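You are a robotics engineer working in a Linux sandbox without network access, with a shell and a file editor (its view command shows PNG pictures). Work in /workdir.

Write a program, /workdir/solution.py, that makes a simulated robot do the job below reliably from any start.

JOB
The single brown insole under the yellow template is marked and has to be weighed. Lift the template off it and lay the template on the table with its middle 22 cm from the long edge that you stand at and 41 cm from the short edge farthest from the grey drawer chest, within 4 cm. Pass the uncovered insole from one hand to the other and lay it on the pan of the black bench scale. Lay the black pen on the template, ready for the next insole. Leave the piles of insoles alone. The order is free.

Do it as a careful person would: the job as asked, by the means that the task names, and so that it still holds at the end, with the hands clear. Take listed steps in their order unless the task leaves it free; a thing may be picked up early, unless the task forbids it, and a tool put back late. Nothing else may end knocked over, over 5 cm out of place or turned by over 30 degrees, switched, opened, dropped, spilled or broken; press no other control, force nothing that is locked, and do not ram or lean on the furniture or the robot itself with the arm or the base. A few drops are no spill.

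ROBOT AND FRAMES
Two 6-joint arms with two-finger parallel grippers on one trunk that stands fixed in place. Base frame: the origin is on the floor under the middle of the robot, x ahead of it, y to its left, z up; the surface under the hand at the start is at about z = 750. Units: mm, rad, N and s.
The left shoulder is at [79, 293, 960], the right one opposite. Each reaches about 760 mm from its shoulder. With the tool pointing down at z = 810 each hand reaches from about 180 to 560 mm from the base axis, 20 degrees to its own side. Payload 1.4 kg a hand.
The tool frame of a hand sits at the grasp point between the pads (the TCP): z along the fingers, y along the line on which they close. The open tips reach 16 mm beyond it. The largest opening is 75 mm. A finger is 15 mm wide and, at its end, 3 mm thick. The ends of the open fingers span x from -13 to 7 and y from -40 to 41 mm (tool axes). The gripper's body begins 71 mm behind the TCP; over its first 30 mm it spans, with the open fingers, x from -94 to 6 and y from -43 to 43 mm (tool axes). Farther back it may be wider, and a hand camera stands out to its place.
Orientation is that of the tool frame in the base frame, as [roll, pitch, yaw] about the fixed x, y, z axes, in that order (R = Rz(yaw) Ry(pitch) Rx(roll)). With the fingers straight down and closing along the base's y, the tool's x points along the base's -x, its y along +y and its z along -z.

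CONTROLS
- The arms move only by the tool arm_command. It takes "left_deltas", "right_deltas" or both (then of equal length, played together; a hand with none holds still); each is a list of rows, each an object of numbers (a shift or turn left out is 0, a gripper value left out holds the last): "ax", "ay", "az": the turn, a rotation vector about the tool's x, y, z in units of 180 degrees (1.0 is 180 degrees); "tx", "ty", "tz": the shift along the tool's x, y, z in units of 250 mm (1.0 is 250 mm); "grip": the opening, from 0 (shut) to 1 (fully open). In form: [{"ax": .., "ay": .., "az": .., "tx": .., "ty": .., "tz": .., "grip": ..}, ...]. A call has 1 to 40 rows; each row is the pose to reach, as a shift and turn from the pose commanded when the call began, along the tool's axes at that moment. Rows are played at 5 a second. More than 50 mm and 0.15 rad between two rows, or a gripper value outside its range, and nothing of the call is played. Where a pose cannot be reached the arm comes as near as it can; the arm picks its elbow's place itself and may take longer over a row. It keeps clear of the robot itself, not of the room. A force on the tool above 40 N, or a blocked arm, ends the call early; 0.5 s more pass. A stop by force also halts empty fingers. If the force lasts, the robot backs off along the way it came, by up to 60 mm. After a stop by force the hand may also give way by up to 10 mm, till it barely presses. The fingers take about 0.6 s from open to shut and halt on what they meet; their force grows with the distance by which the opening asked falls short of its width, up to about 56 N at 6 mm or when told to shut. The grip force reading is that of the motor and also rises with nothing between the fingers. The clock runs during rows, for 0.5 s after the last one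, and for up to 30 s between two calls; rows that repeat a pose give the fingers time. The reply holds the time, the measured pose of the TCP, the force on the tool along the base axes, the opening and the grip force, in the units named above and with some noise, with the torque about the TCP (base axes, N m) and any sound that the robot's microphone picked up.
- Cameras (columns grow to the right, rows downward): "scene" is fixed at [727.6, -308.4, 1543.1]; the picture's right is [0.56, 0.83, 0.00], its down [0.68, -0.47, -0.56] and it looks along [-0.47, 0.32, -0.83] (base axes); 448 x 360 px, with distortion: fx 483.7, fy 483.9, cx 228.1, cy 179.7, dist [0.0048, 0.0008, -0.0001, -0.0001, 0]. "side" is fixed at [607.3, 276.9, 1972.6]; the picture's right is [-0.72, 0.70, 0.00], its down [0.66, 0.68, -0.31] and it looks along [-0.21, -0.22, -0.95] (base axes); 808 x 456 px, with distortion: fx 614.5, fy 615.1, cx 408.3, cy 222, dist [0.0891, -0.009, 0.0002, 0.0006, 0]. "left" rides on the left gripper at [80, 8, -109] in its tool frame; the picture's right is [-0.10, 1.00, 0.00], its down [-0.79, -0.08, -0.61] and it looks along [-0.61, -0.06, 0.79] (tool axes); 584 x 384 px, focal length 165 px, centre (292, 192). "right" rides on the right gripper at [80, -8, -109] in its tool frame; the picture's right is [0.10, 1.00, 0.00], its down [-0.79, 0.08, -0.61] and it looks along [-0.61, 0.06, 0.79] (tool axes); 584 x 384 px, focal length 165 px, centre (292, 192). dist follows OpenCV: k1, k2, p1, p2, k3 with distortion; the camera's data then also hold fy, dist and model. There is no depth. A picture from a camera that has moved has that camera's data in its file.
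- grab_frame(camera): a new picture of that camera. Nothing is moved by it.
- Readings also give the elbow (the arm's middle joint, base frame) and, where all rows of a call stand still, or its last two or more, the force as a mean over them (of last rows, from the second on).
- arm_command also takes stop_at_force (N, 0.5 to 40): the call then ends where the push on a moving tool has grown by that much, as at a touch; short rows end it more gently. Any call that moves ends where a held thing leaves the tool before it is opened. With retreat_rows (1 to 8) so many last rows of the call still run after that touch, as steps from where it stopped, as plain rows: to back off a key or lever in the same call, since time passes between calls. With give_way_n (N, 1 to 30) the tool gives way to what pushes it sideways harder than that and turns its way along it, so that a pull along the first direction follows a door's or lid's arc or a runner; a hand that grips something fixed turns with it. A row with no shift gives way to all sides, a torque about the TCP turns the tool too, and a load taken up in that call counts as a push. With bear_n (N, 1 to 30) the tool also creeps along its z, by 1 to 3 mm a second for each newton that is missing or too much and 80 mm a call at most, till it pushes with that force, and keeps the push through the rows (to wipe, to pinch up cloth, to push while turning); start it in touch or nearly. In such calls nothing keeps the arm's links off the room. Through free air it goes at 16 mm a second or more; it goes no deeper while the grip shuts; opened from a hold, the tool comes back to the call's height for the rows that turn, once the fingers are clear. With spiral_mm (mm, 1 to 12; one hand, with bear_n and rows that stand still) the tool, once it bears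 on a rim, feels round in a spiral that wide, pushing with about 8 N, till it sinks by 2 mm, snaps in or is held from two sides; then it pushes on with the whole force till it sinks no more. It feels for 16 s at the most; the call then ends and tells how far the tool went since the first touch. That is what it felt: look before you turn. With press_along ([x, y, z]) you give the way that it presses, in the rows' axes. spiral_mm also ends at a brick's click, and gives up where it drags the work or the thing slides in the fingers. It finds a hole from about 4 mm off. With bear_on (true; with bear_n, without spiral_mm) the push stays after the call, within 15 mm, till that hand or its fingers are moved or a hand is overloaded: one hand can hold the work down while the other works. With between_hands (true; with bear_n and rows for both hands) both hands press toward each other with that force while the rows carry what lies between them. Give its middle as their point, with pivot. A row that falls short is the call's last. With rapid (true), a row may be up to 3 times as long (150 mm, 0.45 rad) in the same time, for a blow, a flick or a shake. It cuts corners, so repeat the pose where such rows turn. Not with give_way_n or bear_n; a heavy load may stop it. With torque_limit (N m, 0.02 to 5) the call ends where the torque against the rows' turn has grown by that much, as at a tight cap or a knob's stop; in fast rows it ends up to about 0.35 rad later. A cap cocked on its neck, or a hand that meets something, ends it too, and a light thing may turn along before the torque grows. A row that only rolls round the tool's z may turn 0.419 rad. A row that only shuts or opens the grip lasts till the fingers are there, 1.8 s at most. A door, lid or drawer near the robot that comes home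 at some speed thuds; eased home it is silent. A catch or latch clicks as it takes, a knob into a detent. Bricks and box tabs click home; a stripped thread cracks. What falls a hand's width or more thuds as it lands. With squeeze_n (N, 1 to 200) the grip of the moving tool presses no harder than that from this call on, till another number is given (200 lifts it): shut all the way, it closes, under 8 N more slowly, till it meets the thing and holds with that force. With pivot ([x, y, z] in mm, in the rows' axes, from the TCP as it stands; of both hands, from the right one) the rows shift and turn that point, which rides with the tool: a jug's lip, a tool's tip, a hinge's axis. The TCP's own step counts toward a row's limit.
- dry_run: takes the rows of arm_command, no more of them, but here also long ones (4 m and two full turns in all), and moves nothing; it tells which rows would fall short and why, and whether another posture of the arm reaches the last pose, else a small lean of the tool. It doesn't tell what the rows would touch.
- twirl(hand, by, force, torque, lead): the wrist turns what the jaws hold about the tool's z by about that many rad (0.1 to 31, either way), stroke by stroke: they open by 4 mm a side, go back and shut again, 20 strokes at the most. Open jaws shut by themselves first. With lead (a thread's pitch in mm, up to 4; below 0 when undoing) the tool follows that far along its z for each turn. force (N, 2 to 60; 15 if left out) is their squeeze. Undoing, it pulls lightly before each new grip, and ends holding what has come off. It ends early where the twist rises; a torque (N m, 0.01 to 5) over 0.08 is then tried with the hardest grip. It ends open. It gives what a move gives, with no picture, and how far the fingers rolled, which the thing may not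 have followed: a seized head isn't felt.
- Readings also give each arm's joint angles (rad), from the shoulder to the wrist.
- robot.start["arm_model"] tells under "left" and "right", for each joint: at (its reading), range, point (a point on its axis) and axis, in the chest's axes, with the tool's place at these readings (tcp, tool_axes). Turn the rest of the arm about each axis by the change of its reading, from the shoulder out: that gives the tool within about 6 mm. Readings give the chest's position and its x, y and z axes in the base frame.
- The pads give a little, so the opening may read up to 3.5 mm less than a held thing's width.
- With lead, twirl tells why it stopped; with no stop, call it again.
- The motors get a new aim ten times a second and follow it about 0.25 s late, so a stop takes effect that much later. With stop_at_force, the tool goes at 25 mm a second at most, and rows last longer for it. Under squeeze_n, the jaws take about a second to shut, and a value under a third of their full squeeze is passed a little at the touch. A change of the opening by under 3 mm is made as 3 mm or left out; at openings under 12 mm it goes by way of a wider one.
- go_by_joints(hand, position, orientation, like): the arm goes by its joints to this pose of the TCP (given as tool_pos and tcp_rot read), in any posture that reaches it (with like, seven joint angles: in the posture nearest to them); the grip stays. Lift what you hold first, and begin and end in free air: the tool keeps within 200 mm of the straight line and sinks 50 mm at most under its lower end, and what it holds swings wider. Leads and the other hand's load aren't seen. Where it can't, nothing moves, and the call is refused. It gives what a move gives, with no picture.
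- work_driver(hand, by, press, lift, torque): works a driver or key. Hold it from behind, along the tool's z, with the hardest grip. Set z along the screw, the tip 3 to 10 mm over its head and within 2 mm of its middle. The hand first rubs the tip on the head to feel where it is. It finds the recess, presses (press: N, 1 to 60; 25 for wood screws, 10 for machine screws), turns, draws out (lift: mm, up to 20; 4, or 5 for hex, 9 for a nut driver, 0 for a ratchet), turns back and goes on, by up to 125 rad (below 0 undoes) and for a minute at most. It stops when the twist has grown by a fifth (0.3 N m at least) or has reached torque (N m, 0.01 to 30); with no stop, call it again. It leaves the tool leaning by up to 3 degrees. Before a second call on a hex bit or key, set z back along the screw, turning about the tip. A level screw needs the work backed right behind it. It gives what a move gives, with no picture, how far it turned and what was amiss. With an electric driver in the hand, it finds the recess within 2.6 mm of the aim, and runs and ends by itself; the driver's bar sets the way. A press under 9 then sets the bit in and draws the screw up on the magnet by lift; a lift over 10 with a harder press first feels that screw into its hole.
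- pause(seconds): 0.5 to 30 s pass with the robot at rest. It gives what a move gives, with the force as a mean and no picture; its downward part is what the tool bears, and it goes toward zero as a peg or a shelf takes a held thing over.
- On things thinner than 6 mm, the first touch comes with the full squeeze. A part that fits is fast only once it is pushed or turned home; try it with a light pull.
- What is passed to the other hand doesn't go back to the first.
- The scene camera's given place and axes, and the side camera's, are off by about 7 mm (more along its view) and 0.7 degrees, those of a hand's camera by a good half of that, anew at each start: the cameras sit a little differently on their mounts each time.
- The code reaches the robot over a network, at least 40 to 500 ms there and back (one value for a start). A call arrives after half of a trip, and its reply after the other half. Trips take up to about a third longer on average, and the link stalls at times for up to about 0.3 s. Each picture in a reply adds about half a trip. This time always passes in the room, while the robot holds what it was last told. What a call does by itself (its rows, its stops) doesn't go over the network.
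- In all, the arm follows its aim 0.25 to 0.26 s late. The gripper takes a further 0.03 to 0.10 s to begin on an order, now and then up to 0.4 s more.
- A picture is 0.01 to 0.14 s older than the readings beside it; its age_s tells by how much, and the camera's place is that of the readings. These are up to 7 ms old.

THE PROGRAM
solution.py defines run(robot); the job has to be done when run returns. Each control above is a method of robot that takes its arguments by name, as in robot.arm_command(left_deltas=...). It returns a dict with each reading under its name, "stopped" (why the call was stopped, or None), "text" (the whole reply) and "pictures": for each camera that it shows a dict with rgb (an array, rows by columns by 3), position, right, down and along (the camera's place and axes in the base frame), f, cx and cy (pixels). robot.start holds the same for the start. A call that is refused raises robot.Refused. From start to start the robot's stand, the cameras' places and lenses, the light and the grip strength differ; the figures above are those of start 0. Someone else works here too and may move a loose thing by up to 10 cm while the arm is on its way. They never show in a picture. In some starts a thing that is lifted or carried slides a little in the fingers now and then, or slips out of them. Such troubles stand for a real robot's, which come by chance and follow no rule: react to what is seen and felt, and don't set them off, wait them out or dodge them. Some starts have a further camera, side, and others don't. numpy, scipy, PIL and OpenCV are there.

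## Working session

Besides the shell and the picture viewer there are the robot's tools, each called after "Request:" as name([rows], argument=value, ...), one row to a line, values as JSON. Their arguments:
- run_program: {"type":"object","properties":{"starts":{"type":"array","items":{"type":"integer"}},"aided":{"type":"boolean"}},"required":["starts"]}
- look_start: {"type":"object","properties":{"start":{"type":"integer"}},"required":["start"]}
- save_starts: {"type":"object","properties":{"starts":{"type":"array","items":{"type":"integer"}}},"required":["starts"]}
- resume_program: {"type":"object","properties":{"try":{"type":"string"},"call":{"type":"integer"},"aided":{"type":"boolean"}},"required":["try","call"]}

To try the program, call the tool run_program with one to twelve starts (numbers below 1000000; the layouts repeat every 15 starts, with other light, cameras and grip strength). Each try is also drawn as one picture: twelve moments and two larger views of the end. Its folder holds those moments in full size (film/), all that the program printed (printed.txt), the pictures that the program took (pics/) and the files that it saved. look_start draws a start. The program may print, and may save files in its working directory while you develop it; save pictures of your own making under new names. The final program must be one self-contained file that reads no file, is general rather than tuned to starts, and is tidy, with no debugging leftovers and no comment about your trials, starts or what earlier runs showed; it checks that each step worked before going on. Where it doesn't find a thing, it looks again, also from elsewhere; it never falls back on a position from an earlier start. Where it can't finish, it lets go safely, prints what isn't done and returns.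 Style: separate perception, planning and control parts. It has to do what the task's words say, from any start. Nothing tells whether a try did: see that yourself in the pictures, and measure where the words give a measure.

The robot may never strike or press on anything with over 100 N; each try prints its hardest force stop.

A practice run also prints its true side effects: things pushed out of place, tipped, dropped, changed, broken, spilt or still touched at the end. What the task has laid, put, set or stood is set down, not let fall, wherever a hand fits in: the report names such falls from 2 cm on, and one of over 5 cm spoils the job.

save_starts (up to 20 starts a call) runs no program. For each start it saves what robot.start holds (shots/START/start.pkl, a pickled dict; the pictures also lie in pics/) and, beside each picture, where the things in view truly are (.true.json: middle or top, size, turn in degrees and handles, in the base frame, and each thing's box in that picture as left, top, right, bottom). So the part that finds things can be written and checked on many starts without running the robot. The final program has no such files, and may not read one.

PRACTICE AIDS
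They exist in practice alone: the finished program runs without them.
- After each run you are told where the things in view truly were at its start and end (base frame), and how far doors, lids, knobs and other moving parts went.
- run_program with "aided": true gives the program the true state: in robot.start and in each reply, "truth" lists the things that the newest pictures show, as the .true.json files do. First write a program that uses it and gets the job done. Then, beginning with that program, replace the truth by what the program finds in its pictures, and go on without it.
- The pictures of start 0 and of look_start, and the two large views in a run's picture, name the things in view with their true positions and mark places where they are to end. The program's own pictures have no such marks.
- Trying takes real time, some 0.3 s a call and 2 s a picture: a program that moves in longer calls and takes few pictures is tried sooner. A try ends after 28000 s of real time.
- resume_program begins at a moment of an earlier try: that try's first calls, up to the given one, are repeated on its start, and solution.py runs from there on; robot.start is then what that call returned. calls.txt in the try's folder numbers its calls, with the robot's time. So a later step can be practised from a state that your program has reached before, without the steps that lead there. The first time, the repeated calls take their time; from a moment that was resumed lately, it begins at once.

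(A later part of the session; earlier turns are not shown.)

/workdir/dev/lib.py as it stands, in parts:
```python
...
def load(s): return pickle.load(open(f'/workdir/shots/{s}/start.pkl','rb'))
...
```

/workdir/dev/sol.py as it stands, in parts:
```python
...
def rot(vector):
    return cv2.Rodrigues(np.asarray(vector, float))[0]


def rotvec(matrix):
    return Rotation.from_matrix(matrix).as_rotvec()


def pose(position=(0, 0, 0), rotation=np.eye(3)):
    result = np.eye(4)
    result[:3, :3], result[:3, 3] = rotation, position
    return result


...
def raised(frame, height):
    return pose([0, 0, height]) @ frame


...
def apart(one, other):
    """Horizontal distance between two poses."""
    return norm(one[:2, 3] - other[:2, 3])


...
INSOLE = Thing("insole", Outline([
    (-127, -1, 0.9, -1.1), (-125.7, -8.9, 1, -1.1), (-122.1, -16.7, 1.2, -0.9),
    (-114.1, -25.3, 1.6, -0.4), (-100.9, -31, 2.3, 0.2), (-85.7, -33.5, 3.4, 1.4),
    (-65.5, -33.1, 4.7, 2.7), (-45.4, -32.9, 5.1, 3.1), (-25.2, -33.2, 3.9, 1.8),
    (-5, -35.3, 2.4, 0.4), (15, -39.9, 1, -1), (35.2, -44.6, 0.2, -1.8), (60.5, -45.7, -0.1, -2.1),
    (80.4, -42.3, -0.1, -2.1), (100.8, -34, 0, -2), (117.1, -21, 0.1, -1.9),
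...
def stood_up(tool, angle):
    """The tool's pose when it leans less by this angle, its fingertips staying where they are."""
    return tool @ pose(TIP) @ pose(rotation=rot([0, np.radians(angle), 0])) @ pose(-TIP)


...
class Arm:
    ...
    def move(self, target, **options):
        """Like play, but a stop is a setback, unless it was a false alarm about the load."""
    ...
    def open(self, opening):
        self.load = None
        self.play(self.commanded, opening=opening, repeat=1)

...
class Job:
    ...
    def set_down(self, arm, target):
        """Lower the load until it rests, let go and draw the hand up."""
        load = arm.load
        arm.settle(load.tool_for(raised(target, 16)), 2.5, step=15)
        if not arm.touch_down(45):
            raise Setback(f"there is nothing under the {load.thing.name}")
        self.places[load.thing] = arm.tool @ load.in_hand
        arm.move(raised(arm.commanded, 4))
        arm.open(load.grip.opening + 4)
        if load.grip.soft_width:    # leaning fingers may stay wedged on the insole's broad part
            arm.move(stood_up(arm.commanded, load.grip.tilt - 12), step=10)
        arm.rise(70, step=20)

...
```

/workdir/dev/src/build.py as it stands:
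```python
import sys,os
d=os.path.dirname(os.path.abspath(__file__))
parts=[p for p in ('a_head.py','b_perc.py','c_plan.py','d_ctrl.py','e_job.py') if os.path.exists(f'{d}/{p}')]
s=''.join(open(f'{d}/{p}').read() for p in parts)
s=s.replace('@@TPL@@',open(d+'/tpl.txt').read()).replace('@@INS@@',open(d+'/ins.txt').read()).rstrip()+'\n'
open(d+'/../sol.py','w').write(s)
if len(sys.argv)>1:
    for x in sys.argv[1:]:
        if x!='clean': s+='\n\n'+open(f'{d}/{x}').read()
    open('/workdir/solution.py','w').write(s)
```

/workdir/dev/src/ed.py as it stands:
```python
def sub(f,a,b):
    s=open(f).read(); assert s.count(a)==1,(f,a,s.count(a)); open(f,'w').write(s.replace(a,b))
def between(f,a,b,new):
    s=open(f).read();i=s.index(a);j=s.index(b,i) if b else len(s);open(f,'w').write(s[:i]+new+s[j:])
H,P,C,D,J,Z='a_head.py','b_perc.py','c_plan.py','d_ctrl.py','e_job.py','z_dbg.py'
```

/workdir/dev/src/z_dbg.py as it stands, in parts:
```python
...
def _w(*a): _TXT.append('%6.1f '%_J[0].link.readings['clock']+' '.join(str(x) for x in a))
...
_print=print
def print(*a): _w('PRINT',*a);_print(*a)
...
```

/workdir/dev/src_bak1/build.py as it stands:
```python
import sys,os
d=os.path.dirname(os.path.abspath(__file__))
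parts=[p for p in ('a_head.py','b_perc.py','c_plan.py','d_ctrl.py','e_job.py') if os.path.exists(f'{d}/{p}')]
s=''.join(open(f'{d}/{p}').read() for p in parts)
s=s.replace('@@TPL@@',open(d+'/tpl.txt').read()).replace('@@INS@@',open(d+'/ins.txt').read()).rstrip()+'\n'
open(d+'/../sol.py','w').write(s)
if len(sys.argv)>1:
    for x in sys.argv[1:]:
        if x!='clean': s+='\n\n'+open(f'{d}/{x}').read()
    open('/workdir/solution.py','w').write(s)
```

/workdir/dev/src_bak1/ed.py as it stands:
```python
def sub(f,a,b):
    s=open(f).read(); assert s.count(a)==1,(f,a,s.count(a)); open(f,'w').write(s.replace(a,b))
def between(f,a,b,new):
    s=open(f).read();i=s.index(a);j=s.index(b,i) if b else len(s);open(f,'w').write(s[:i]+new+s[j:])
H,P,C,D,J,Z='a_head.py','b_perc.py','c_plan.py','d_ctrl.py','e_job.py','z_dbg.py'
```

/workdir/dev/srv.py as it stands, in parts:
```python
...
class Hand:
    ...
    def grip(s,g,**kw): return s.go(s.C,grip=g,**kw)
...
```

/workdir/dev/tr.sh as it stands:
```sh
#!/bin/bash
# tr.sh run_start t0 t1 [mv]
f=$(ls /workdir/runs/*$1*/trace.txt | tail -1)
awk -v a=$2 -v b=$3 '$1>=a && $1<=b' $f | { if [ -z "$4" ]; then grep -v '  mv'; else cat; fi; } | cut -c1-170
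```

```bash
cd /workdir/dev; python3 - <<'E'
import re
L=open('/workdir/runs/034_start127/trace.txt').read().split('\n')
i=[k for k,l in enumerate(L) if 'not astride' in l][0]
print('\n'.join(l[:150] for l in L[i-32:i+1]))
E
```

```text
  20.7     mv l [596.6 223.1 771.6] err [-1.4 -0.8  0.4] F [ 4.2 -0.6  0.4] o 44.0 0.1   
  20.7   fit 8 template 0.97 w1.00 [610.1 205.6 751.8] [  1.4   1.3 -44.7]
  20.7  follow template [-22.4   4.6  19.2]
  21.9     mv l [599.9 222.7 771.6] err [ 3.  -0.9  8.1] F [-1.1 -0.6  2.4] o 44.0 0.0   
  22.8     mv l [595.6 222.4 761.6] err [ 3.5 -1.2  5.9] F [-2.2 -0.4  2.1] o 44.0 0.1   
  23.6     mv l [595.3 222.8 761.7] err [ 3.7 -1.1  3.8] F [0.9 0.  0.5] o 44.0 0.1   
  24.4     mv l [593.3 223.1 759.6] err [ 2.1 -0.8 -0.4] F [ 3.6 -0.4 -0.5] o 44.0 0.1   
  25.3     mv l [591.6 222.8 758.2] err [-1.3 -0.7 -5.9] F [ 4.7 -0.5 -1.4] o 44.0 0.0   
  25.3   fit 9 template 0.97 w1.00 [610.2 204.6 751.9] [  1.4   1.3 -44.7]
  25.3  follow template [-26.1   1.    5.6]
  26.4     mv l [592.7 222.8 759.6] err [ -3.8   0.3 -10.2] F [-1.8 -0.2 -3.4] o 44.0 0.0   
  27.2     mv l [595.2 222.1 763.9] err [ -3.8   0.6 -10.3] F [ 4.  -0.3 -2.4] o 44.0 0.2   
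  27.2   fit 10 template 0.95 w1.00 [610.3 203.8 752.2] [  1.2   1.2 -44.8]
  27.2  follow template [-23.5   3.3  11. ]
  28.3     mv l [595.1 221.4 763.5] err [ -4.1   0.9 -11.1] F [-0.1  0.1 -2.1] o 44.0 0.0   
  28.3   fit 11 template 0.97 w1.00 [610.2 203.2 752.1] [  1.4   1.3 -44.9]
  28.3  follow template [-23.5   3.5  11.1]
  29.4     mv l [595.1 221.1 763.5] err [-4.1  0.6 -8.6] F [ 0.  -0.4 -2.1] o 44.0 0.1   
  30.3     mv l [596.2 221.7 763.9] err [-3.1  1.2 -5.7] F [ 4.1  0.  -1.7] o 44.0 0.0   
  31.1     mv l [596.7 221.  764. ] err [-2.6  0.5 -3.1] F [ 1.  -0.3 -0.4] o 44.0 0.0   
  31.9     mv l [598.5 221.3 764.6] err [-0.9  0.8 -0. ] F [0.2 0.3 0.9] o 44.0 0.0   
  32.8     mv l [600.  220.4 764.7] err [ 0.4 -0.1  2.6] F [-3.2  0.3  1.5] o 44.0 0.1   
  33.6     mv l [601.3 220.9 765.3] err [1.7 0.4 5.7] F [-0.1  0.1  1.4] o 44.0 0.0   
  34.5     mv l [602.7 221.1 765. ] err [3.  0.6 7.8] F [3.7 0.1 0.2] o 44.0 0.0   
  35.3     mv l [602.  220.9 761. ] err [2.3 0.4 6.3] F [-0.6  0.5  0.6] o 44.0 0.0   
  36.2     mv l [602.8 220.4 760.1] err [ 3.1 -0.1  7.9] F [-1.7  0.4  2.3] o 44.0 0.1   
  37.0     mv l [603.4 220.1 758.6] err [ 3.6 -0.4  8.9] F [-1.8  0.4  3.1] o 44.0 0.0   
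  37.9     mv l [604.  220.4 758.6] err [ 4.2 -0.1 11.4] F [-2.1  0.   2.9] o 44.0 0.1   
  37.9 touch True [604.  220.4 758.6]
  37.9   fit 12 template 0.97 w1.00 [610.2 202.9 750.9] [  1.5   1.3 -44.7]
  37.9  follow template [-16.6   9.    7. ]
  37.9 == seize
  37.9 PRINT Setback in laying the template at its place on the table: the fingers are not astride the template.
```

```bash
cd /workdir/dev; ./tr.sh 034_start133 103 133 1 | cut -c1-150; grep "fit .* scale" ../runs/034_start133/trace.txt
```

```text
 103.5     mv l [522.3 226.  736.9] err [-1.5  0.   9.4] F [-5.3  0.3  6.5] o 74.8 0.0   
 103.5 touch True [522.3 226.  736.9]
 103.5   fit 25 insole 0.99 w1.00 [583.  170.1 732.2] [ -3.9   4.4 -44.5]
 103.5  follow insole [-82.9  -2.3  -1.8]
 103.5 == seize
 107.3     mv l [527.7 225.4 736.5] err [ 3.7 -0.4  8.9] F [-3.9  0.5  4.3] o 46.8 10.6   
 108.8     mv l [521.1 226.7 763.2] err [ -6.3   1.2 -11.2] F [-3.8 -0.4 -1. ] o 43.0 15.4   
 109.9     mv l [527.3 225.8 774.2] err [ -6.6   1.5 -11.4] F [ 0.   0.2 -2.7] o 42.8 14.7   
 109.9   fit 26 insole 0.71 w0.68 [592.1 167.8 769.5] [ -7.3   3.1 -42.4]
 109.9  load insole [-87.6  -0.4  -0.1] [ 3.3  1.3 -1.7] 42.8 14.7
 109.9 == hand_over
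 109.9 spot [467.9  84.2 770.2] [  0.    0.  -99.6]
 109.9 == carry
 112.8     mv l [487.5 171.3 787.7] err [-1.6  2.5  0. ] F [-8.2  0.8 -0.4] o 42.8 15.0   
 113.8     mv l [486.3 170.7 779. ] err [2.4 2.7 2.8] F [-9.2  0.5  1.1] o 42.8 14.5   
 114.7     mv l [485.6 170.9 777.9] err [5.8 3.2 4.4] F [0.6 1.4 0.9] o 42.8 14.3   
 114.7   fit 27 insole 0.95 w0.69 [470.6  85.2 772.5] [  -1.3    3.4 -100.3]
 114.7  load insole [-87.8  -0.5   0.1] [ 1.1  2.2 -0.9] 42.8 14.3
 118.7     mv r [461.2  43.6 872.4] err [ 2.  -3.  -0.1] F [-8.  -5.4 -1.5] o 75.0 0.1   
 118.7   search 28 insole 0.53 [478.6 109.2] -96; 0.38 [468.6  27.2] 81;
 118.7   fit 28 insole 0.83 w0.72 [478.1 104.5 787.2] [ 12.5  15.5 -96.2]
 120.5     mv r [467.8  80.9 832.8] err [6.2 1.3 8.2] F [1.9 1.3 1.2] o 75.0 0.0   
 121.4     mv r [459.1  78.1 823.1] err [ 4.1 -0.1  7. ] F [ 0.8 -0.1  3. ] o 75.0 0.1   
 121.4   fit 29 insole 0.79 w0.72 [476.  103.2 789. ] [ 10.4   7.9 -97.2]
 121.4  follow insole [22.3 -6.8 39.1]
 122.8     mv r [465.2 102.  800.5] err [ 0.7 -0.3  5.6] F [-6.1 -6.   2. ] o 75.0 0.1   
 123.8     mv r [467.9 101.8 800.4] err [-0.3 -0.5  4.3] F [-0.4 -1.   0.3] o 75.0 0.1   
 123.8   fit 30 insole 0.83 w0.74 [475.6 103.2 786.9] [ 10.9   8.3 -97. ]
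 123.8  follow insole [ 0.5 -4.  14.7]
 125.0     mv r [472.  109.7 777.9] err [-1.9 -5.   1.1] F [-5.2 -5.6  3.1] o 75.0 0.1   
 125.9     mv r [474.1 116.2 782.2] err [-1.5 -3.2  2.1] F [ 1.  -0.2  0.5] o 75.0 0.1   
 126.9     mv r [474.9 116.8 782.5] err [-0.4 -1.   3.3] F [1.5 0.1 2. ] o 75.0 0.1   
 127.8     mv r [475.7 115.8 782.2] err [1.4 0.4 4.2] F [-2.6 -1.4  1.7] o 75.0 0.0   
 128.7     mv r [474.9 115.9 781.8] err [2.5 1.9 4.8] F [1.5 0.8 0.8] o 75.0 0.1   
 128.7   fit 31 insole 0.90 w0.75 [474.5 100.1 788. ] [  9.6   8.6 -97.5]
 128.7  follow insole [-14.4  -2.5  -8.1]
 128.7 == seize
 132.3     mv r [474.4 114.7 780.2] err [2.  0.7 3.2] F [-3.8 -1.6  0.2] o 45.5 14.6   
  78.7   fit 17 scale 0.85 w1.00 [ 439.6 -136.3  769.1] [  3.7  -1.5 -41. ]
 164.5   fit 34 scale 0.62 w1.00 [ 443.3 -139.2  767.8] [  1.   -0.4 -40.5]
 236.6   fit 46 scale 0.60 w1.00 [ 443.1 -137.2  767.1] [  0.9   0.1 -40.2]
```

```bash
cd /workdir/dev/src; cat > /tmp/e.py <<'E'
from ed import *
sub(J,"arm.move(stood_up(arm.commanded, load.grip.tilt - 12), step=10)","arm.move(raised(stood_up(arm.commanded, load.grip.tilt - 12), 7), step=10)")
E
PYTHONPATH=. python3 /tmp/e.py
cat > x_drop.py <<'E'
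_DROP={}
_play0=Arm.play
def _playd(self,target,**k):
    key=self.load and (self.load.thing.name,self.side if self.load.thing is INSOLE else '')
    if key in _DROP and apart(self.commanded,target)>50:
        f=_DROP.pop(key);ch=inv(self.commanded)@target
        _play0(self,self.commanded@pose(ch[:3,3]*f,rot(rotvec(ch[:3,:3])*f)),**k)
        o=self.load.grip.opening
        _play0(self,self.commanded,opening=min(o+10,75),repeat=3);_play0(self,self.commanded,opening=0,repeat=3)
        _w('DROPPED',key,f);_print('drop',key,'%.2f'%f,end='; ')
        return 'left the tool'
    return _play0(self,target,**k)
Arm.play=_playd
_run2=run
def run(robot):
    r=np.random.default_rng(int(robot.start['pictures']['scene']['position'][0]*100))
    for key in _KEYS: _DROP[key]=r.uniform(0.02,1)
    _run2(robot)
_KEYS=[('template',''),('insole','left'),('insole','right'),('pen','')]
E
python3 build.py z_dbg.py x_drop.py
```

```text
(no output)
```

Request:
run_program(starts=[0,1,2,3,4,9], aided=true)

```text
start 0: the program ran to its end; ended at 307 s after 303 calls; force stops 0; side effects: none; picture: runs/035_start0/film.png
truly, at the start (base frame, mm): left marking template middle [501.0, 98.0, 759.0], turned -45.0 degrees; table marking spot top [481.0, -85.0, 750.0], turned -135.0 degrees; right insole middle [510.0, 99.0, 756.0], turned -45.0 degrees; bench scale pan top [380.0, -225.0, 768.0], turned -135.0 degrees; pen middle [305.0, -11.0, 755.0], turned -108.0 degrees; bench scale tare button middle [268.0, -190.0, 769.0], slid to -0.0 (shut 0.0, open 2.0); left insole middle [611.0, 197.0, 791.0], turned -45.0 degrees; left insole middle [608.0, 202.0, 785.0], turned -45.0 degrees; bench scale middle [368.0, -212.0, 759.0], turned -135.0 degrees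; left insole middle [619.0, 214.0, 780.0], turned -47.0 degrees; left insole middle [624.0, 230.0, 774.0], turned -49.0 degrees; left insole middle [629.0, 243.0, 767.0], turned -51.0 degrees; left insole middle [633.0, 253.0, 761.0], turned -51.0 degrees; left insole middle [636.0, 262.0, 755.0], turned -52.0 degrees; paper slip middle [541.0, -272.0, 751.0], its own corners [[532.0, -228.0, 750.0], [497.0, -264.0, 750.0], [549.0, -316.0, 750.0], [585.0, -281.0, 750.0]], 100% lying open; marked left insole middle [273.0, -479.0, 805.0], turned 136.0 degrees
truly, at the end (base frame, mm): left marking template middle [469.0, -42.0, 755.0], turned -44.0 degrees; table marking spot top [481.0, -85.0, 750.0], turned -135.0 degrees; right insole middle [366.0, -227.0, 773.0], turned -132.0 degrees; bench scale pan top [380.0, -225.0, 768.0], turned -135.0 degrees; pen middle [481.0, -50.0, 764.0], turned -43.0 degrees; marked left insole middle [275.0, -495.0, 824.0], turned 131.0 degrees; marked left insole middle [273.0, -489.0, 818.0], turned 132.0 degrees; marked left insole middle [279.0, -492.0, 812.0], turned 132.0 degrees; marked left insole middle [273.0, -479.0, 805.0], turned 136.0 degrees; marked left insole middle [285.0, -487.0, 799.0], turned 135.0 degrees; marked left insole middle [283.0, -482.0, 793.0], turned 136.0 degrees; marked left insole middle [292.0, -486.0, 787.0], turned 138.0 degrees; marked left insole middle [300.0, -485.0, 781.0], turned 138.0 degrees; marked left insole middle [294.0, -482.0, 775.0], turned 136.0 degrees; marked left insole middle [288.0, -467.0, 768.0], turned 137.0 degrees; marked left insole middle [300.0, -476.0, 761.0], turned 142.0 degrees
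truly, parts that move: bench scale tare button slides from 0 (shut) to 2 (open) mm: -0 at the start, -0 to -0 on the way, -0 at the end
drop ('template', '') 0.26; Setback in laying the template at its place on the table: the template slipped out of the left hand.
Setback in laying the template at its place on the table: the template has moved.
drop ('insole', 'right') 0.45; Setback in passing the insole from hand to hand onto the scale: the insole slipped out of the right hand.
drop ('pen', '') 0.61; Setback in laying the pen on the template: the pen slipped out of the left hand.
Done: laying the template at its place on the table
Done: passing the insole from hand to hand onto the scale
Done: laying the pen on the template

start 1: the program ran to its end; ended at 514 s after 431 calls; force stops 0; side effects: none; picture: runs/035_start1/film.png
truly, at the start (base frame, mm): left marking template middle [607.0, 205.0, 759.0], turned -45.0 degrees; table marking spot top [587.0, 21.0, 750.0], turned -135.0 degrees; right insole middle [616.0, 206.0, 756.0], turned -45.0 degrees; bench scale pan top [487.0, -119.0, 768.0], turned -135.0 degrees; pen middle [412.0, 95.0, 755.0], turned -108.0 degrees; bench scale tare button middle [374.0, -84.0, 769.0], slid to -0.0 (shut 0.0, open 2.0); bench scale middle [474.0, -106.0, 759.0], turned -135.0 degrees; marked left insole middle [379.0, -373.0, 805.0], turned 136.0 degrees; marked left insole middle [379.0, -383.0, 818.0], turned 132.0 degrees; marked left insole middle [381.0, -389.0, 824.0], turned 131.0 degrees; marked left insole middle [385.0, -386.0, 812.0], turned 132.0 degrees; marked left insole middle [389.0, -376.0, 793.0], turned 136.0 degrees; marked left insole middle [391.0, -381.0, 799.0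], turned 135.0 degrees; marked left insole middle [395.0, -361.0, 768.0], turned 137.0 degrees; marked left insole middle [398.0, -380.0, 787.0], turned 138.0 degrees; marked left insole middle [400.0, -376.0, 775.0], turned 136.0 degrees
truly, at the end (base frame, mm): left marking template middle [587.0, 54.0, 755.0], turned -48.0 degrees; table marking spot top [587.0, 21.0, 750.0], turned -135.0 degrees; right insole middle [484.0, -129.0, 773.0], turned -135.0 degrees; bench scale pan top [487.0, -119.0, 768.0], turned -135.0 degrees; pen middle [597.0, 45.0, 764.0], turned -47.0 degrees; marked left insole middle [381.0, -389.0, 824.0], turned 131.0 degrees; marked left insole middle [379.0, -383.0, 818.0], turned 132.0 degrees; marked left insole middle [385.0, -386.0, 812.0], turned 132.0 degrees; marked left insole middle [379.0, -373.0, 805.0], turned 136.0 degrees; marked left insole middle [391.0, -381.0, 799.0], turned 135.0 degrees; marked left insole middle [389.0, -376.0, 793.0], turned 136.0 degrees; marked left insole middle [398.0, -380.0, 787.0], turned 138.0 degrees; marked left insole middle [406.0, -379.0, 781.0], turned 138.0 degrees; marked left insole middle [400.0, -376.0, 775.0], turned 136.0 degrees; marked left insole middle [395.0, -361.0, 768.0], turned 137.0 degrees; marked left insole middle [406.0, -370.0, 761.0], turned 142.0 degrees
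truly, parts that move: bench scale tare button slides from 0 (shut) to 2 (open) mm: -0 at the start, -0 to -0 on the way, -0 at the end
drop ('template', '') 0.52; Setback in laying the template at its place on the table: the template slipped out of the left hand.
Setback in passing the insole from hand to hand onto the scale: the fingers are not astride the insole.
drop ('insole', 'left') 0.19; Setback in passing the insole from hand to hand onto the scale: the insole slipped out of the left hand.
drop ('insole', 'right') 0.63; Setback in passing the insole from hand to hand onto the scale: the insole slipped out of the right hand.
Setback in passing the insole from hand to hand onto the scale: the fingers are not astride the insole.
drop ('pen', '') 0.16; Setback in laying the pen on the template: the pen slipped out of the left hand.
Done: laying the template at its place on the table
Done: passing the insole from hand to hand onto the scale
Done: laying the pen on the template

start 2: the program ran to its end; ended at 681 s after 513 calls; force stops 0; side effects: none; picture: runs/035_start2/film.png
truly, at the start (base frame, mm): left marking template middle [608.0, 63.0, 759.0], turned -45.0 degrees; table marking spot top [587.0, -120.0, 750.0], turned -135.0 degrees; right insole middle [616.0, 64.0, 756.0], turned -45.0 degrees; bench scale pan top [486.0, -260.0, 768.0], turned -135.0 degrees; pen middle [412.0, -47.0, 755.0], turned -108.0 degrees; bench scale tare button middle [374.0, -226.0, 769.0], slid to -0.0 (shut 0.0, open 2.0); bench scale middle [474.0, -247.0, 759.0], turned -135.0 degrees; marked left insole middle [379.0, -514.0, 805.0], turned 136.0 degrees; marked left insole middle [379.0, -524.0, 818.0], turned 132.0 degrees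; marked left insole middle [394.0, -502.0, 768.0], turned 137.0 degrees; marked left insole middle [389.0, -517.0, 793.0], turned 136.0 degrees; marked left insole middle [381.0, -531.0, 824.0], turned 131.0 degrees; marked left insole middle [385.0, -528.0, 812.0], turned 132.0 degrees; marked left insole middle [391.0, -522.0, 799.0], turned 135.0 degrees; marked left insole middle [398.0, -521.0, 787.0], turned 138.0 degrees; marked left insole middle [400.0, -517.0, 775.0], turned 136.0 degrees
truly, at the end (base frame, mm): left marking template middle [599.0, -87.0, 755.0], turned -49.0 degrees; table marking spot top [587.0, -120.0, 750.0], turned -135.0 degrees; right insole middle [479.0, -268.0, 773.0], turned -136.0 degrees; bench scale pan top [486.0, -260.0, 768.0], turned -135.0 degrees; pen middle [602.0, -98.0, 764.0], turned 141.0 degrees; marked left insole middle [381.0, -531.0, 824.0], turned 131.0 degrees; marked left insole middle [379.0, -524.0, 818.0], turned 132.0 degrees; marked left insole middle [379.0, -514.0, 805.0], turned 136.0 degrees; marked left insole middle [385.0, -528.0, 812.0], turned 132.0 degrees; marked left insole middle [391.0, -522.0, 799.0], turned 135.0 degrees; marked left insole middle [389.0, -517.0, 793.0], turned 136.0 degrees; marked left insole middle [398.0, -521.0, 787.0], turned 138.0 degrees; marked left insole middle [394.0, -502.0, 768.0], turned 137.0 degrees; marked left insole middle [406.0, -520.0, 781.0], turned 138.0 degrees; marked left insole middle [400.0, -517.0, 775.0], turned 136.0 degrees; marked left insole middle [406.0, -512.0, 761.0], turned 142.0 degrees
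truly, parts that move: bench scale tare button slides from 0 (shut) to 2 (open) mm: -0 at the start, -0 to -0 on the way, -0 at the end
drop ('template', '') 0.61; Setback in laying the template at its place on the table: the template slipped out of the left hand.
drop ('insole', 'left') 0.49; Setback in passing the insole from hand to hand onto the scale: the insole slipped out of the left hand.
drop ('insole', 'right') 0.04; Setback in passing the insole from hand to hand onto the scale: the insole slipped out of the right hand.
Setback in passing the insole from hand to hand onto the scale: the insole hangs askew.
Setback in putting down: the right hand does not get to its place.
Setback in passing the insole from hand to hand onto the scale: the insole hangs askew.
drop ('pen', '') 0.15; Setback in laying the pen on the template: the pen slipped out of the right hand.
Setback in laying the pen on the template: the pen has moved.
Done: laying the template at its place on the table
Done: passing the insole from hand to hand onto the scale
Done: laying the pen on the template

start 3: the program ran to its end; ended at 338 s after 311 calls; force stops 0; side effects: none; picture: runs/035_start3/film.png
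truly, at the start (base frame, mm): left marking template middle [537.0, 134.0, 759.0], turned -45.0 degrees; table marking spot top [516.0, -49.0, 750.0], turned -135.0 degrees; right insole middle [545.0, 135.0, 756.0], turned -45.0 degrees; bench scale pan top [416.0, -190.0, 768.0], turned -135.0 degrees; pen middle [341.0, 24.0, 755.0], turned -108.0 degrees; bench scale tare button middle [303.0, -155.0, 769.0], slid to -0.0 (shut 0.0, open 2.0); bench scale middle [403.0, -177.0, 759.0], turned -135.0 degrees; paper slip middle [576.0, -237.0, 751.0], its own corners [[568.0, -193.0, 750.0], [532.0, -228.0, 750.0], [585.0, -281.0, 750.0], [620.0, -245.0, 750.0]], 100% lying open; marked left insole middle [308.0, -444.0, 805.0], turned 136.0 degrees; marked left insole middle [308.0, -454.0, 818.0], turned 132.0 degrees; marked left insole middle [311.0, -460.0, 824.0], turned 131.0 degrees; marked left insole middle [314.0, -457.0, 812.0], turned 132.0 degrees; marked left insole middle [318.0, -447.0, 793.0], turned 136.0 degrees; marked left insole middle [324.0, -432.0, 768.0], turned 137.0 degrees; marked left insole middle [321.0, -452.0, 799.0], turned 135.0 degrees; marked left insole middle [327.0, -450.0, 787.0], turned 138.0 degrees
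truly, at the end (base frame, mm): left marking template middle [499.0, -23.0, 755.0], turned -48.0 degrees; table marking spot top [516.0, -49.0, 750.0], turned -135.0 degrees; right insole middle [413.0, -186.0, 773.0], turned -135.0 degrees; bench scale pan top [416.0, -190.0, 768.0], turned -135.0 degrees; pen middle [507.0, -26.0, 764.0], turned -47.0 degrees; marked left insole middle [311.0, -460.0, 824.0], turned 131.0 degrees; marked left insole middle [308.0, -454.0, 818.0], turned 132.0 degrees; marked left insole middle [314.0, -457.0, 812.0], turned 132.0 degrees; marked left insole middle [308.0, -444.0, 805.0], turned 136.0 degrees; marked left insole middle [321.0, -452.0, 799.0], turned 135.0 degrees; marked left insole middle [318.0, -447.0, 793.0], turned 136.0 degrees; marked left insole middle [327.0, -450.0, 787.0], turned 138.0 degrees; marked left insole middle [335.0, -449.0, 781.0], turned 138.0 degrees; marked left insole middle [330.0, -446.0, 775.0], turned 136.0 degrees; marked left insole middle [324.0, -432.0, 768.0], turned 137.0 degrees; marked left insole middle [335.0, -441.0, 761.0], turned 142.0 degrees
truly, parts that move: bench scale tare button slides from 0 (shut) to 2 (open) mm: -0 at the start, -0 to -0 on the way, -0 at the end
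drop ('template', '') 0.28; Setback in laying the template at its place on the table: the template slipped out of the left hand.
drop ('insole', 'right') 0.65; Setback in passing the insole from hand to hand onto the scale: the insole slipped out of the right hand.
drop ('pen', '') 0.85; Setback in laying the pen on the template: the pen slipped out of the left hand.
Done: laying the template at its place on the table
Done: passing the insole from hand to hand onto the scale
Done: laying the pen on the template

start 4: the program ran to its end; ended at 477 s after 347 calls; force stops 0; side effects: none; picture: runs/035_start4/film.png
truly, at the start (base frame, mm): left marking template middle [572.0, 98.0, 759.0], turned -45.0 degrees; table marking spot top [552.0, -85.0, 750.0], turned -135.0 degrees; right insole middle [580.0, 99.0, 756.0], turned -45.0 degrees; bench scale pan top [451.0, -225.0, 768.0], turned -135.0 degrees; pen middle [376.0, -11.0, 755.0], turned -108.0 degrees; bench scale tare button middle [339.0, -190.0, 769.0], slid to -0.0 (shut 0.0, open 2.0); bench scale middle [438.0, -212.0, 759.0], turned -135.0 degrees; paper slip middle [612.0, -272.0, 751.0], its own corners [[603.0, -228.0, 750.0], [568.0, -264.0, 750.0], [620.0, -316.0, 750.0], [655.0, -281.0, 750.0]], 100% lying open; marked left insole middle [344.0, -479.0, 805.0], turned 136.0 degrees; wedge insole middle [706.0, -194.0, 812.0], turned -147.0 degrees; wedge insole middle [713.0, -206.0, 835.0], turned -148.0 degrees; marked left insole middle [359.0, -467.0, 768.0], turned 137.0 degrees; wedge insole middle [702.0, -182.0, 790.0], turned -145.0 degrees; marked left insole middle [344.0, -489.0, 818.0], turned 132.0 degrees; wedge insole middle [715.0, -217.0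, 842.0], turned -148.0 degrees; wedge insole middle [713.0, -209.0, 828.0], turned -145.0 degrees
truly, at the end (base frame, mm): left marking template middle [541.0, -55.0, 755.0], turned -45.0 degrees; table marking spot top [552.0, -85.0, 750.0], turned -135.0 degrees; right insole middle [445.0, -224.0, 773.0], turned -135.0 degrees; bench scale pan top [451.0, -225.0, 768.0], turned -135.0 degrees; pen middle [557.0, -67.0, 764.0], turned -45.0 degrees; marked left insole middle [346.0, -495.0, 824.0], turned 131.0 degrees; marked left insole middle [344.0, -489.0, 818.0], turned 132.0 degrees; marked left insole middle [344.0, -479.0, 805.0], turned 136.0 degrees; marked left insole middle [349.0, -492.0, 812.0], turned 132.0 degrees; marked left insole middle [356.0, -487.0, 799.0], turned 135.0 degrees; marked left insole middle [354.0, -482.0, 793.0], turned 136.0 degrees; marked left insole middle [362.0, -486.0, 787.0], turned 138.0 degrees; marked left insole middle [370.0, -485.0, 781.0], turned 138.0 degrees; marked left insole middle [359.0, -467.0, 768.0], turned 137.0 degrees; marked left insole middle [365.0, -482.0, 775.0], turned 136.0 degrees; marked left insole middle [371.0, -476.0, 761.0], turned 142.0 degrees
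truly, parts that move: bench scale tare button slides from 0 (shut) to 2 (open) mm: -0 at the start, -0 to -0 on the way, -0 at the end
drop ('template', '') 0.16; Setback in laying the template at its place on the table: the template slipped out of the left hand.
drop ('insole', 'right') 0.09; Setback in passing the insole from hand to hand onto the scale: the insole slipped out of the right hand.
Setback in passing the insole from hand to hand onto the scale: the fingers are not astride the insole.
drop ('pen', '') 0.95; Setback in laying the pen on the template: the pen slipped out of the left hand.
Done: laying the template at its place on the table
Done: passing the insole from hand to hand onto the scale
Done: laying the pen on the template

start 9: the program ran to its end; ended at 375 s after 313 calls; force stops 0; side effects: none; picture: runs/035_start9/film.png
truly, at the start (base frame, mm): left marking template middle [537.0, 134.0, 759.0], turned -45.0 degrees; table marking spot top [516.0, -49.0, 750.0], turned -135.0 degrees; right insole middle [545.0, 135.0, 756.0], turned -45.0 degrees; bench scale pan top [416.0, -190.0, 768.0], turned -135.0 degrees; pen middle [341.0, 24.0, 755.0], turned -108.0 degrees; bench scale tare button middle [303.0, -155.0, 769.0], slid to -0.0 (shut 0.0, open 2.0); bench scale middle [403.0, -177.0, 759.0], turned -135.0 degrees; paper slip middle [576.0, -237.0, 751.0], its own corners [[568.0, -193.0, 750.0], [532.0, -228.0, 750.0], [585.0, -281.0, 750.0], [620.0, -245.0, 750.0]], 100% lying open; marked left insole middle [308.0, -444.0, 805.0], turned 136.0 degrees; marked left insole middle [308.0, -454.0, 818.0], turned 132.0 degrees; marked left insole middle [324.0, -432.0, 768.0], turned 137.0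 degrees; marked left insole middle [318.0, -447.0, 793.0], turned 136.0 degrees; marked left insole middle [311.0, -460.0, 824.0], turned 131.0 degrees; marked left insole middle [321.0, -452.0, 799.0], turned 135.0 degrees; marked left insole middle [314.0, -457.0, 812.0], turned 132.0 degrees; marked left insole middle [327.0, -450.0, 787.0], turned 138.0 degrees
truly, at the end (base frame, mm): left marking template middle [509.0, -20.0, 755.0], turned -46.0 degrees; table marking spot top [516.0, -49.0, 750.0], turned -135.0 degrees; right insole middle [409.0, -195.0, 773.0], turned -135.0 degrees; bench scale pan top [416.0, -189.0, 768.0], turned -135.0 degrees; pen middle [527.0, -30.0, 764.0], turned -45.0 degrees; marked left insole middle [311.0, -460.0, 824.0], turned 131.0 degrees; marked left insole middle [308.0, -454.0, 818.0], turned 132.0 degrees; marked left insole middle [314.0, -457.0, 812.0], turned 132.0 degrees; marked left insole middle [308.0, -444.0, 805.0], turned 136.0 degrees; marked left insole middle [321.0, -452.0, 799.0], turned 135.0 degrees; marked left insole middle [318.0, -447.0, 793.0], turned 136.0 degrees; marked left insole middle [327.0, -450.0, 787.0], turned 138.0 degrees; marked left insole middle [335.0, -449.0, 781.0], turned 138.0 degrees; marked left insole middle [330.0, -446.0, 775.0], turned 136.0 degrees; marked left insole middle [324.0, -432.0, 768.0], turned 137.0 degrees; marked left insole middle [335.0, -441.0, 761.0], turned 142.0 degrees
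truly, parts that move: bench scale tare button slides from 0 (shut) to 2 (open) mm: -0 at the start, -0 to -0 on the way, -0 at the end
drop ('template', '') 0.75; Setback in laying the template at its place on the table: the template slipped out of the left hand.
drop ('insole', 'right') 0.97; Setback in passing the insole from hand to hand onto the scale: the insole slipped out of the right hand.
drop ('pen', '') 0.14; Setback in laying the pen on the template: the pen slipped out of the left hand.
Done: laying the template at its place on the table
Done: passing the insole from hand to hand onto the scale
Done: laying the pen on the template
```

```bash
cd /workdir/dev; grep -n "DROPPED\|PRINT\|== set_down\|== check_t\| goal" ../runs/035_start2/trace.txt | cut -c1-130; ./tr.sh 035_start2 215 420 | grep -v "search\|mount" | cut -c1-130
```

```text
42:  18.1 goal [583.4 -86.5 758. ] [  0.    0.  -44.4]
82:  51.5 DROPPED ('template', '') 0.6147191449075732
83:  53.5 PRINT Setback in laying the template at its place on the table: the template slipped out of the left hand.
132:  87.1 == set_down
147: 102.6 == check_template
203: 154.7 DROPPED ('insole', 'left') 0.49235651022350146
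204: 156.5 PRINT Setback in passing the insole from hand to hand onto the scale: the insole slipped out of the left hand.
307: 248.5 DROPPED ('insole', 'right') 0.03894897194156194
308: 250.3 PRINT Setback in passing the insole from hand to hand onto the scale: the insole slipped out of the right hand.
354: 285.3 PRINT Setback in passing the insole from hand to hand onto the scale: the insole hangs askew.
361: 295.8 == set_down
367: 307.4 PRINT Setback in putting down: the right hand does not get to its place.
425: 354.9 PRINT Setback in passing the insole from hand to hand onto the scale: the insole hangs askew.
429: 359.5 == set_down
523: 445.8 == set_down
607: 529.1 DROPPED ('pen', '') 0.14606636978571794
608: 530.9 PRINT Setback in laying the pen on the template: the pen slipped out of the right hand.
655: 575.7 PRINT Setback in laying the pen on the template: the pen has moved.
714: 629.6 == set_down
737: 658.8 == check_template
759: 680.5 PRINT Done: laying the template at its place on the table
760: 680.5 PRINT Done: passing the insole from hand to hand onto the scale
761: 680.5 PRINT Done: laying the pen on the template
 215.3   fit 45 insole 0.62 w0.75 [492.  -33.6 792.7] [  -2.5    1.8 -100.2]
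 215.3  follow insole [-11.7  -8.9  -6.4]
 221.1   fit 46 insole 0.73 w0.75 [492.6 -34.  794.2] [  -2.7    2.3 -100.2]
 221.1  follow insole [-8.9 -6.8 -9.9]
 223.7   fit 47 insole 0.73 w0.75 [492.7 -34.2 794.1] [  -3.     2.3 -100.3]
 223.7  follow insole [-10.   -4.2  -7. ]
 223.7 == seize
 236.7   fit 48 insole 0.83 w0.76 [490.7 -32.6 792.3] [  -1.5    3.4 -102.1]
 236.7  load insole [-8.5 -1.  -5.4] [-0.9 -1.1  1.7] 48.4 19.3
 236.7 == carry
 248.5 DROPPED ('insole', 'right') 0.03894897194156194
 250.3 PRINT Setback in passing the insole from hand to hand onto the scale: the insole slipped out of the right hand.
 250.3 == recover
 253.7 == pick_insole
 255.4   fit 49 insole 0.99 w1.00 [480.1 -39.3 765.5] [  -4.5   -5.  -101.6]
 255.4 plan right -25 180 30 [ 477.1 -259.8  774.4] [   0.     0.  -133.9]
 255.4 crowd 0.00 0.88 -1.0
 255.4 == swing_heel
 255.4 crowd 0.02 0.02 0
 255.4 == lift
 259.7   fit 50 insole 1.00 w1.00 [487.1 -42.4 765.2] [  -5.6   -4.7 -101.5]
 259.7  follow insole [-27.7 -10.6  40.4]
 263.5   fit 51 insole 0.98 w1.00 [489.9 -42.5 764.9] [  -5.8   -4.4 -101.8]
 263.5  follow insole [-24.   -7.2  12.4]
 266.3   fit 52 insole 1.00 w1.00 [490.2 -42.4 765. ] [  -5.8   -4.4 -101.8]
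 266.3  follow insole [-25.3  -4.5   6.8]
 275.4 touch True [494.1 -16.3 757.2]
 275.4   fit 53 insole 1.00 w1.00 [491.1 -42.1 764.7] [  -5.9   -4.4 -101.7]
 275.4  follow insole [-26.2  -1.7  -5.9]
 275.4 == seize
 285.3   fit 54 insole 0.74 w0.77 [490.9 -36.  793. ] [  -1.5    8.1 -102.9]
 285.3  load insole [-20.3  -1.   -0.5] [ -4.6 -12.1   0.7] 48.4 11.6
 285.3 == carry
 285.3 PRINT Setback in passing the insole from hand to hand onto the scale: the insole hangs askew.
 285.3 == recover
 295.8 == set_down
 307.4 PRINT Setback in putting down: the right hand does not get to its place.
 311.2 == pick_insole
 315.0   fit 55 insole 0.49 w1.00 [515.   34.9 758.1] [-4.5 -6.6 64.9]
 315.0   fit 55 insole 0.48 w1.00 [514.3  32.  760.8] [-5.3 -6.  65.4]
 315.0   fit 55 insole 0.88 w1.00 [510.  -40.9 813.3] [   2.1   -1.9 -103.7]
 324.9   fit 58 insole 0.91 w1.00 [456.1 -64.  768.7] [  -3.6   -6.1 -102.7]
 324.9 plan right -25 180 30 [ 477.1 -259.8  774.4] [   0.     0.  -133.9]
 324.9 crowd 0.93 1.00 0
 324.9 crowd 0.05 0.04 0
 324.9 == lift
 328.3   fit 59 insole 0.98 w1.00 [461.7 -67.7 767.4] [  -1.    -5.6 -102.6]
 328.3  follow insole [-27.4  -7.7  42.1]
 331.0   fit 60 insole 0.98 w1.00 [464.9 -68.6 765.8] [  -1.3   -5.6 -102.8]
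 331.0  follow insole [-26.1  -7.4  16.1]
 335.9   fit 61 insole 0.93 w1.00 [465.  -67.3 765.6] [  -0.7   -5.5 -102.8]
 335.9  follow insole [-23.6  -3.5   5. ]
 344.9 touch False [470.6 -42.  753.6]
 344.9   fit 62 insole 0.88 w1.00 [466.7 -67.8 764.8] [  -1.3   -5.3 -102.7]
 344.9  follow insole [-26.6  -2.2  -9.7]
 344.9 == seize
 350.6   fit 63 insole 0.74 w0.77 [466.1 -61.5 798.5] [   1.2   -3.3 -101.8]
 350.6  load insole [-20.6  -0.6  -5. ] [-2.  -2.1 -0.9] 48.4 12.4
 350.6 == carry
 354.9   fit 64 insole 0.90 w0.75 [ 478.3 -258.2  801.4] [  -1.    15.4 -135.7]
 354.9  load insole [-16.   -1.2  -6. ] [ -2.3 -21.4   0.3] 48.4 11.6
 354.9 PRINT Setback in passing the insole from hand to hand onto the scale: the insole hangs askew.
 354.9 == recover
 359.5 == set_down
 384.5 touch True [474.  -48.1 754.1]
 395.4 == pick_insole
 399.4   fit 65 insole 0.47 w1.00 [465.9   3.8 732.5] [-11.9  -4.5  59.3]
 399.4   fit 65 insole 0.87 w1.00 [468.5 -61.6 782. ] [   4.2   -3.3 -109.4]
 399.4   fit 65 insole 0.87 w1.00 [468.5 -61.6 782. ] [   4.2   -3.3 -109.4]
 399.4   fit 65 insole 0.87 w1.00 [468.5 -61.6 782. ] [   4.2   -3.3 -109.4]
 409.3   fit 68 insole 0.83 w1.00 [447.  -68.2 767.1] [   3.    -5.5 -108.8]
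 409.3 plan right -25 180 30 [ 477.1 -259.8  774.4] [   0.     0.  -133.9]
 409.3 crowd 0.22 0.04 1.0
 409.3 == swing_heel
 409.3 crowd 0.04 0.06 0
 409.3 == lift
 412.9   fit 69 insole 0.95 w1.00 [453.9 -72.4 764.5] [   4.4   -5.9 -108.9]
 412.9  follow insole [-25.7 -11.7  42.5]
 415.6   fit 70 insole 0.94 w1.00 [457.1 -72.8 763.6] [   3.7   -5.8 -109. ]
 415.6  follow insole [-23.2  -7.9  13.3]
```

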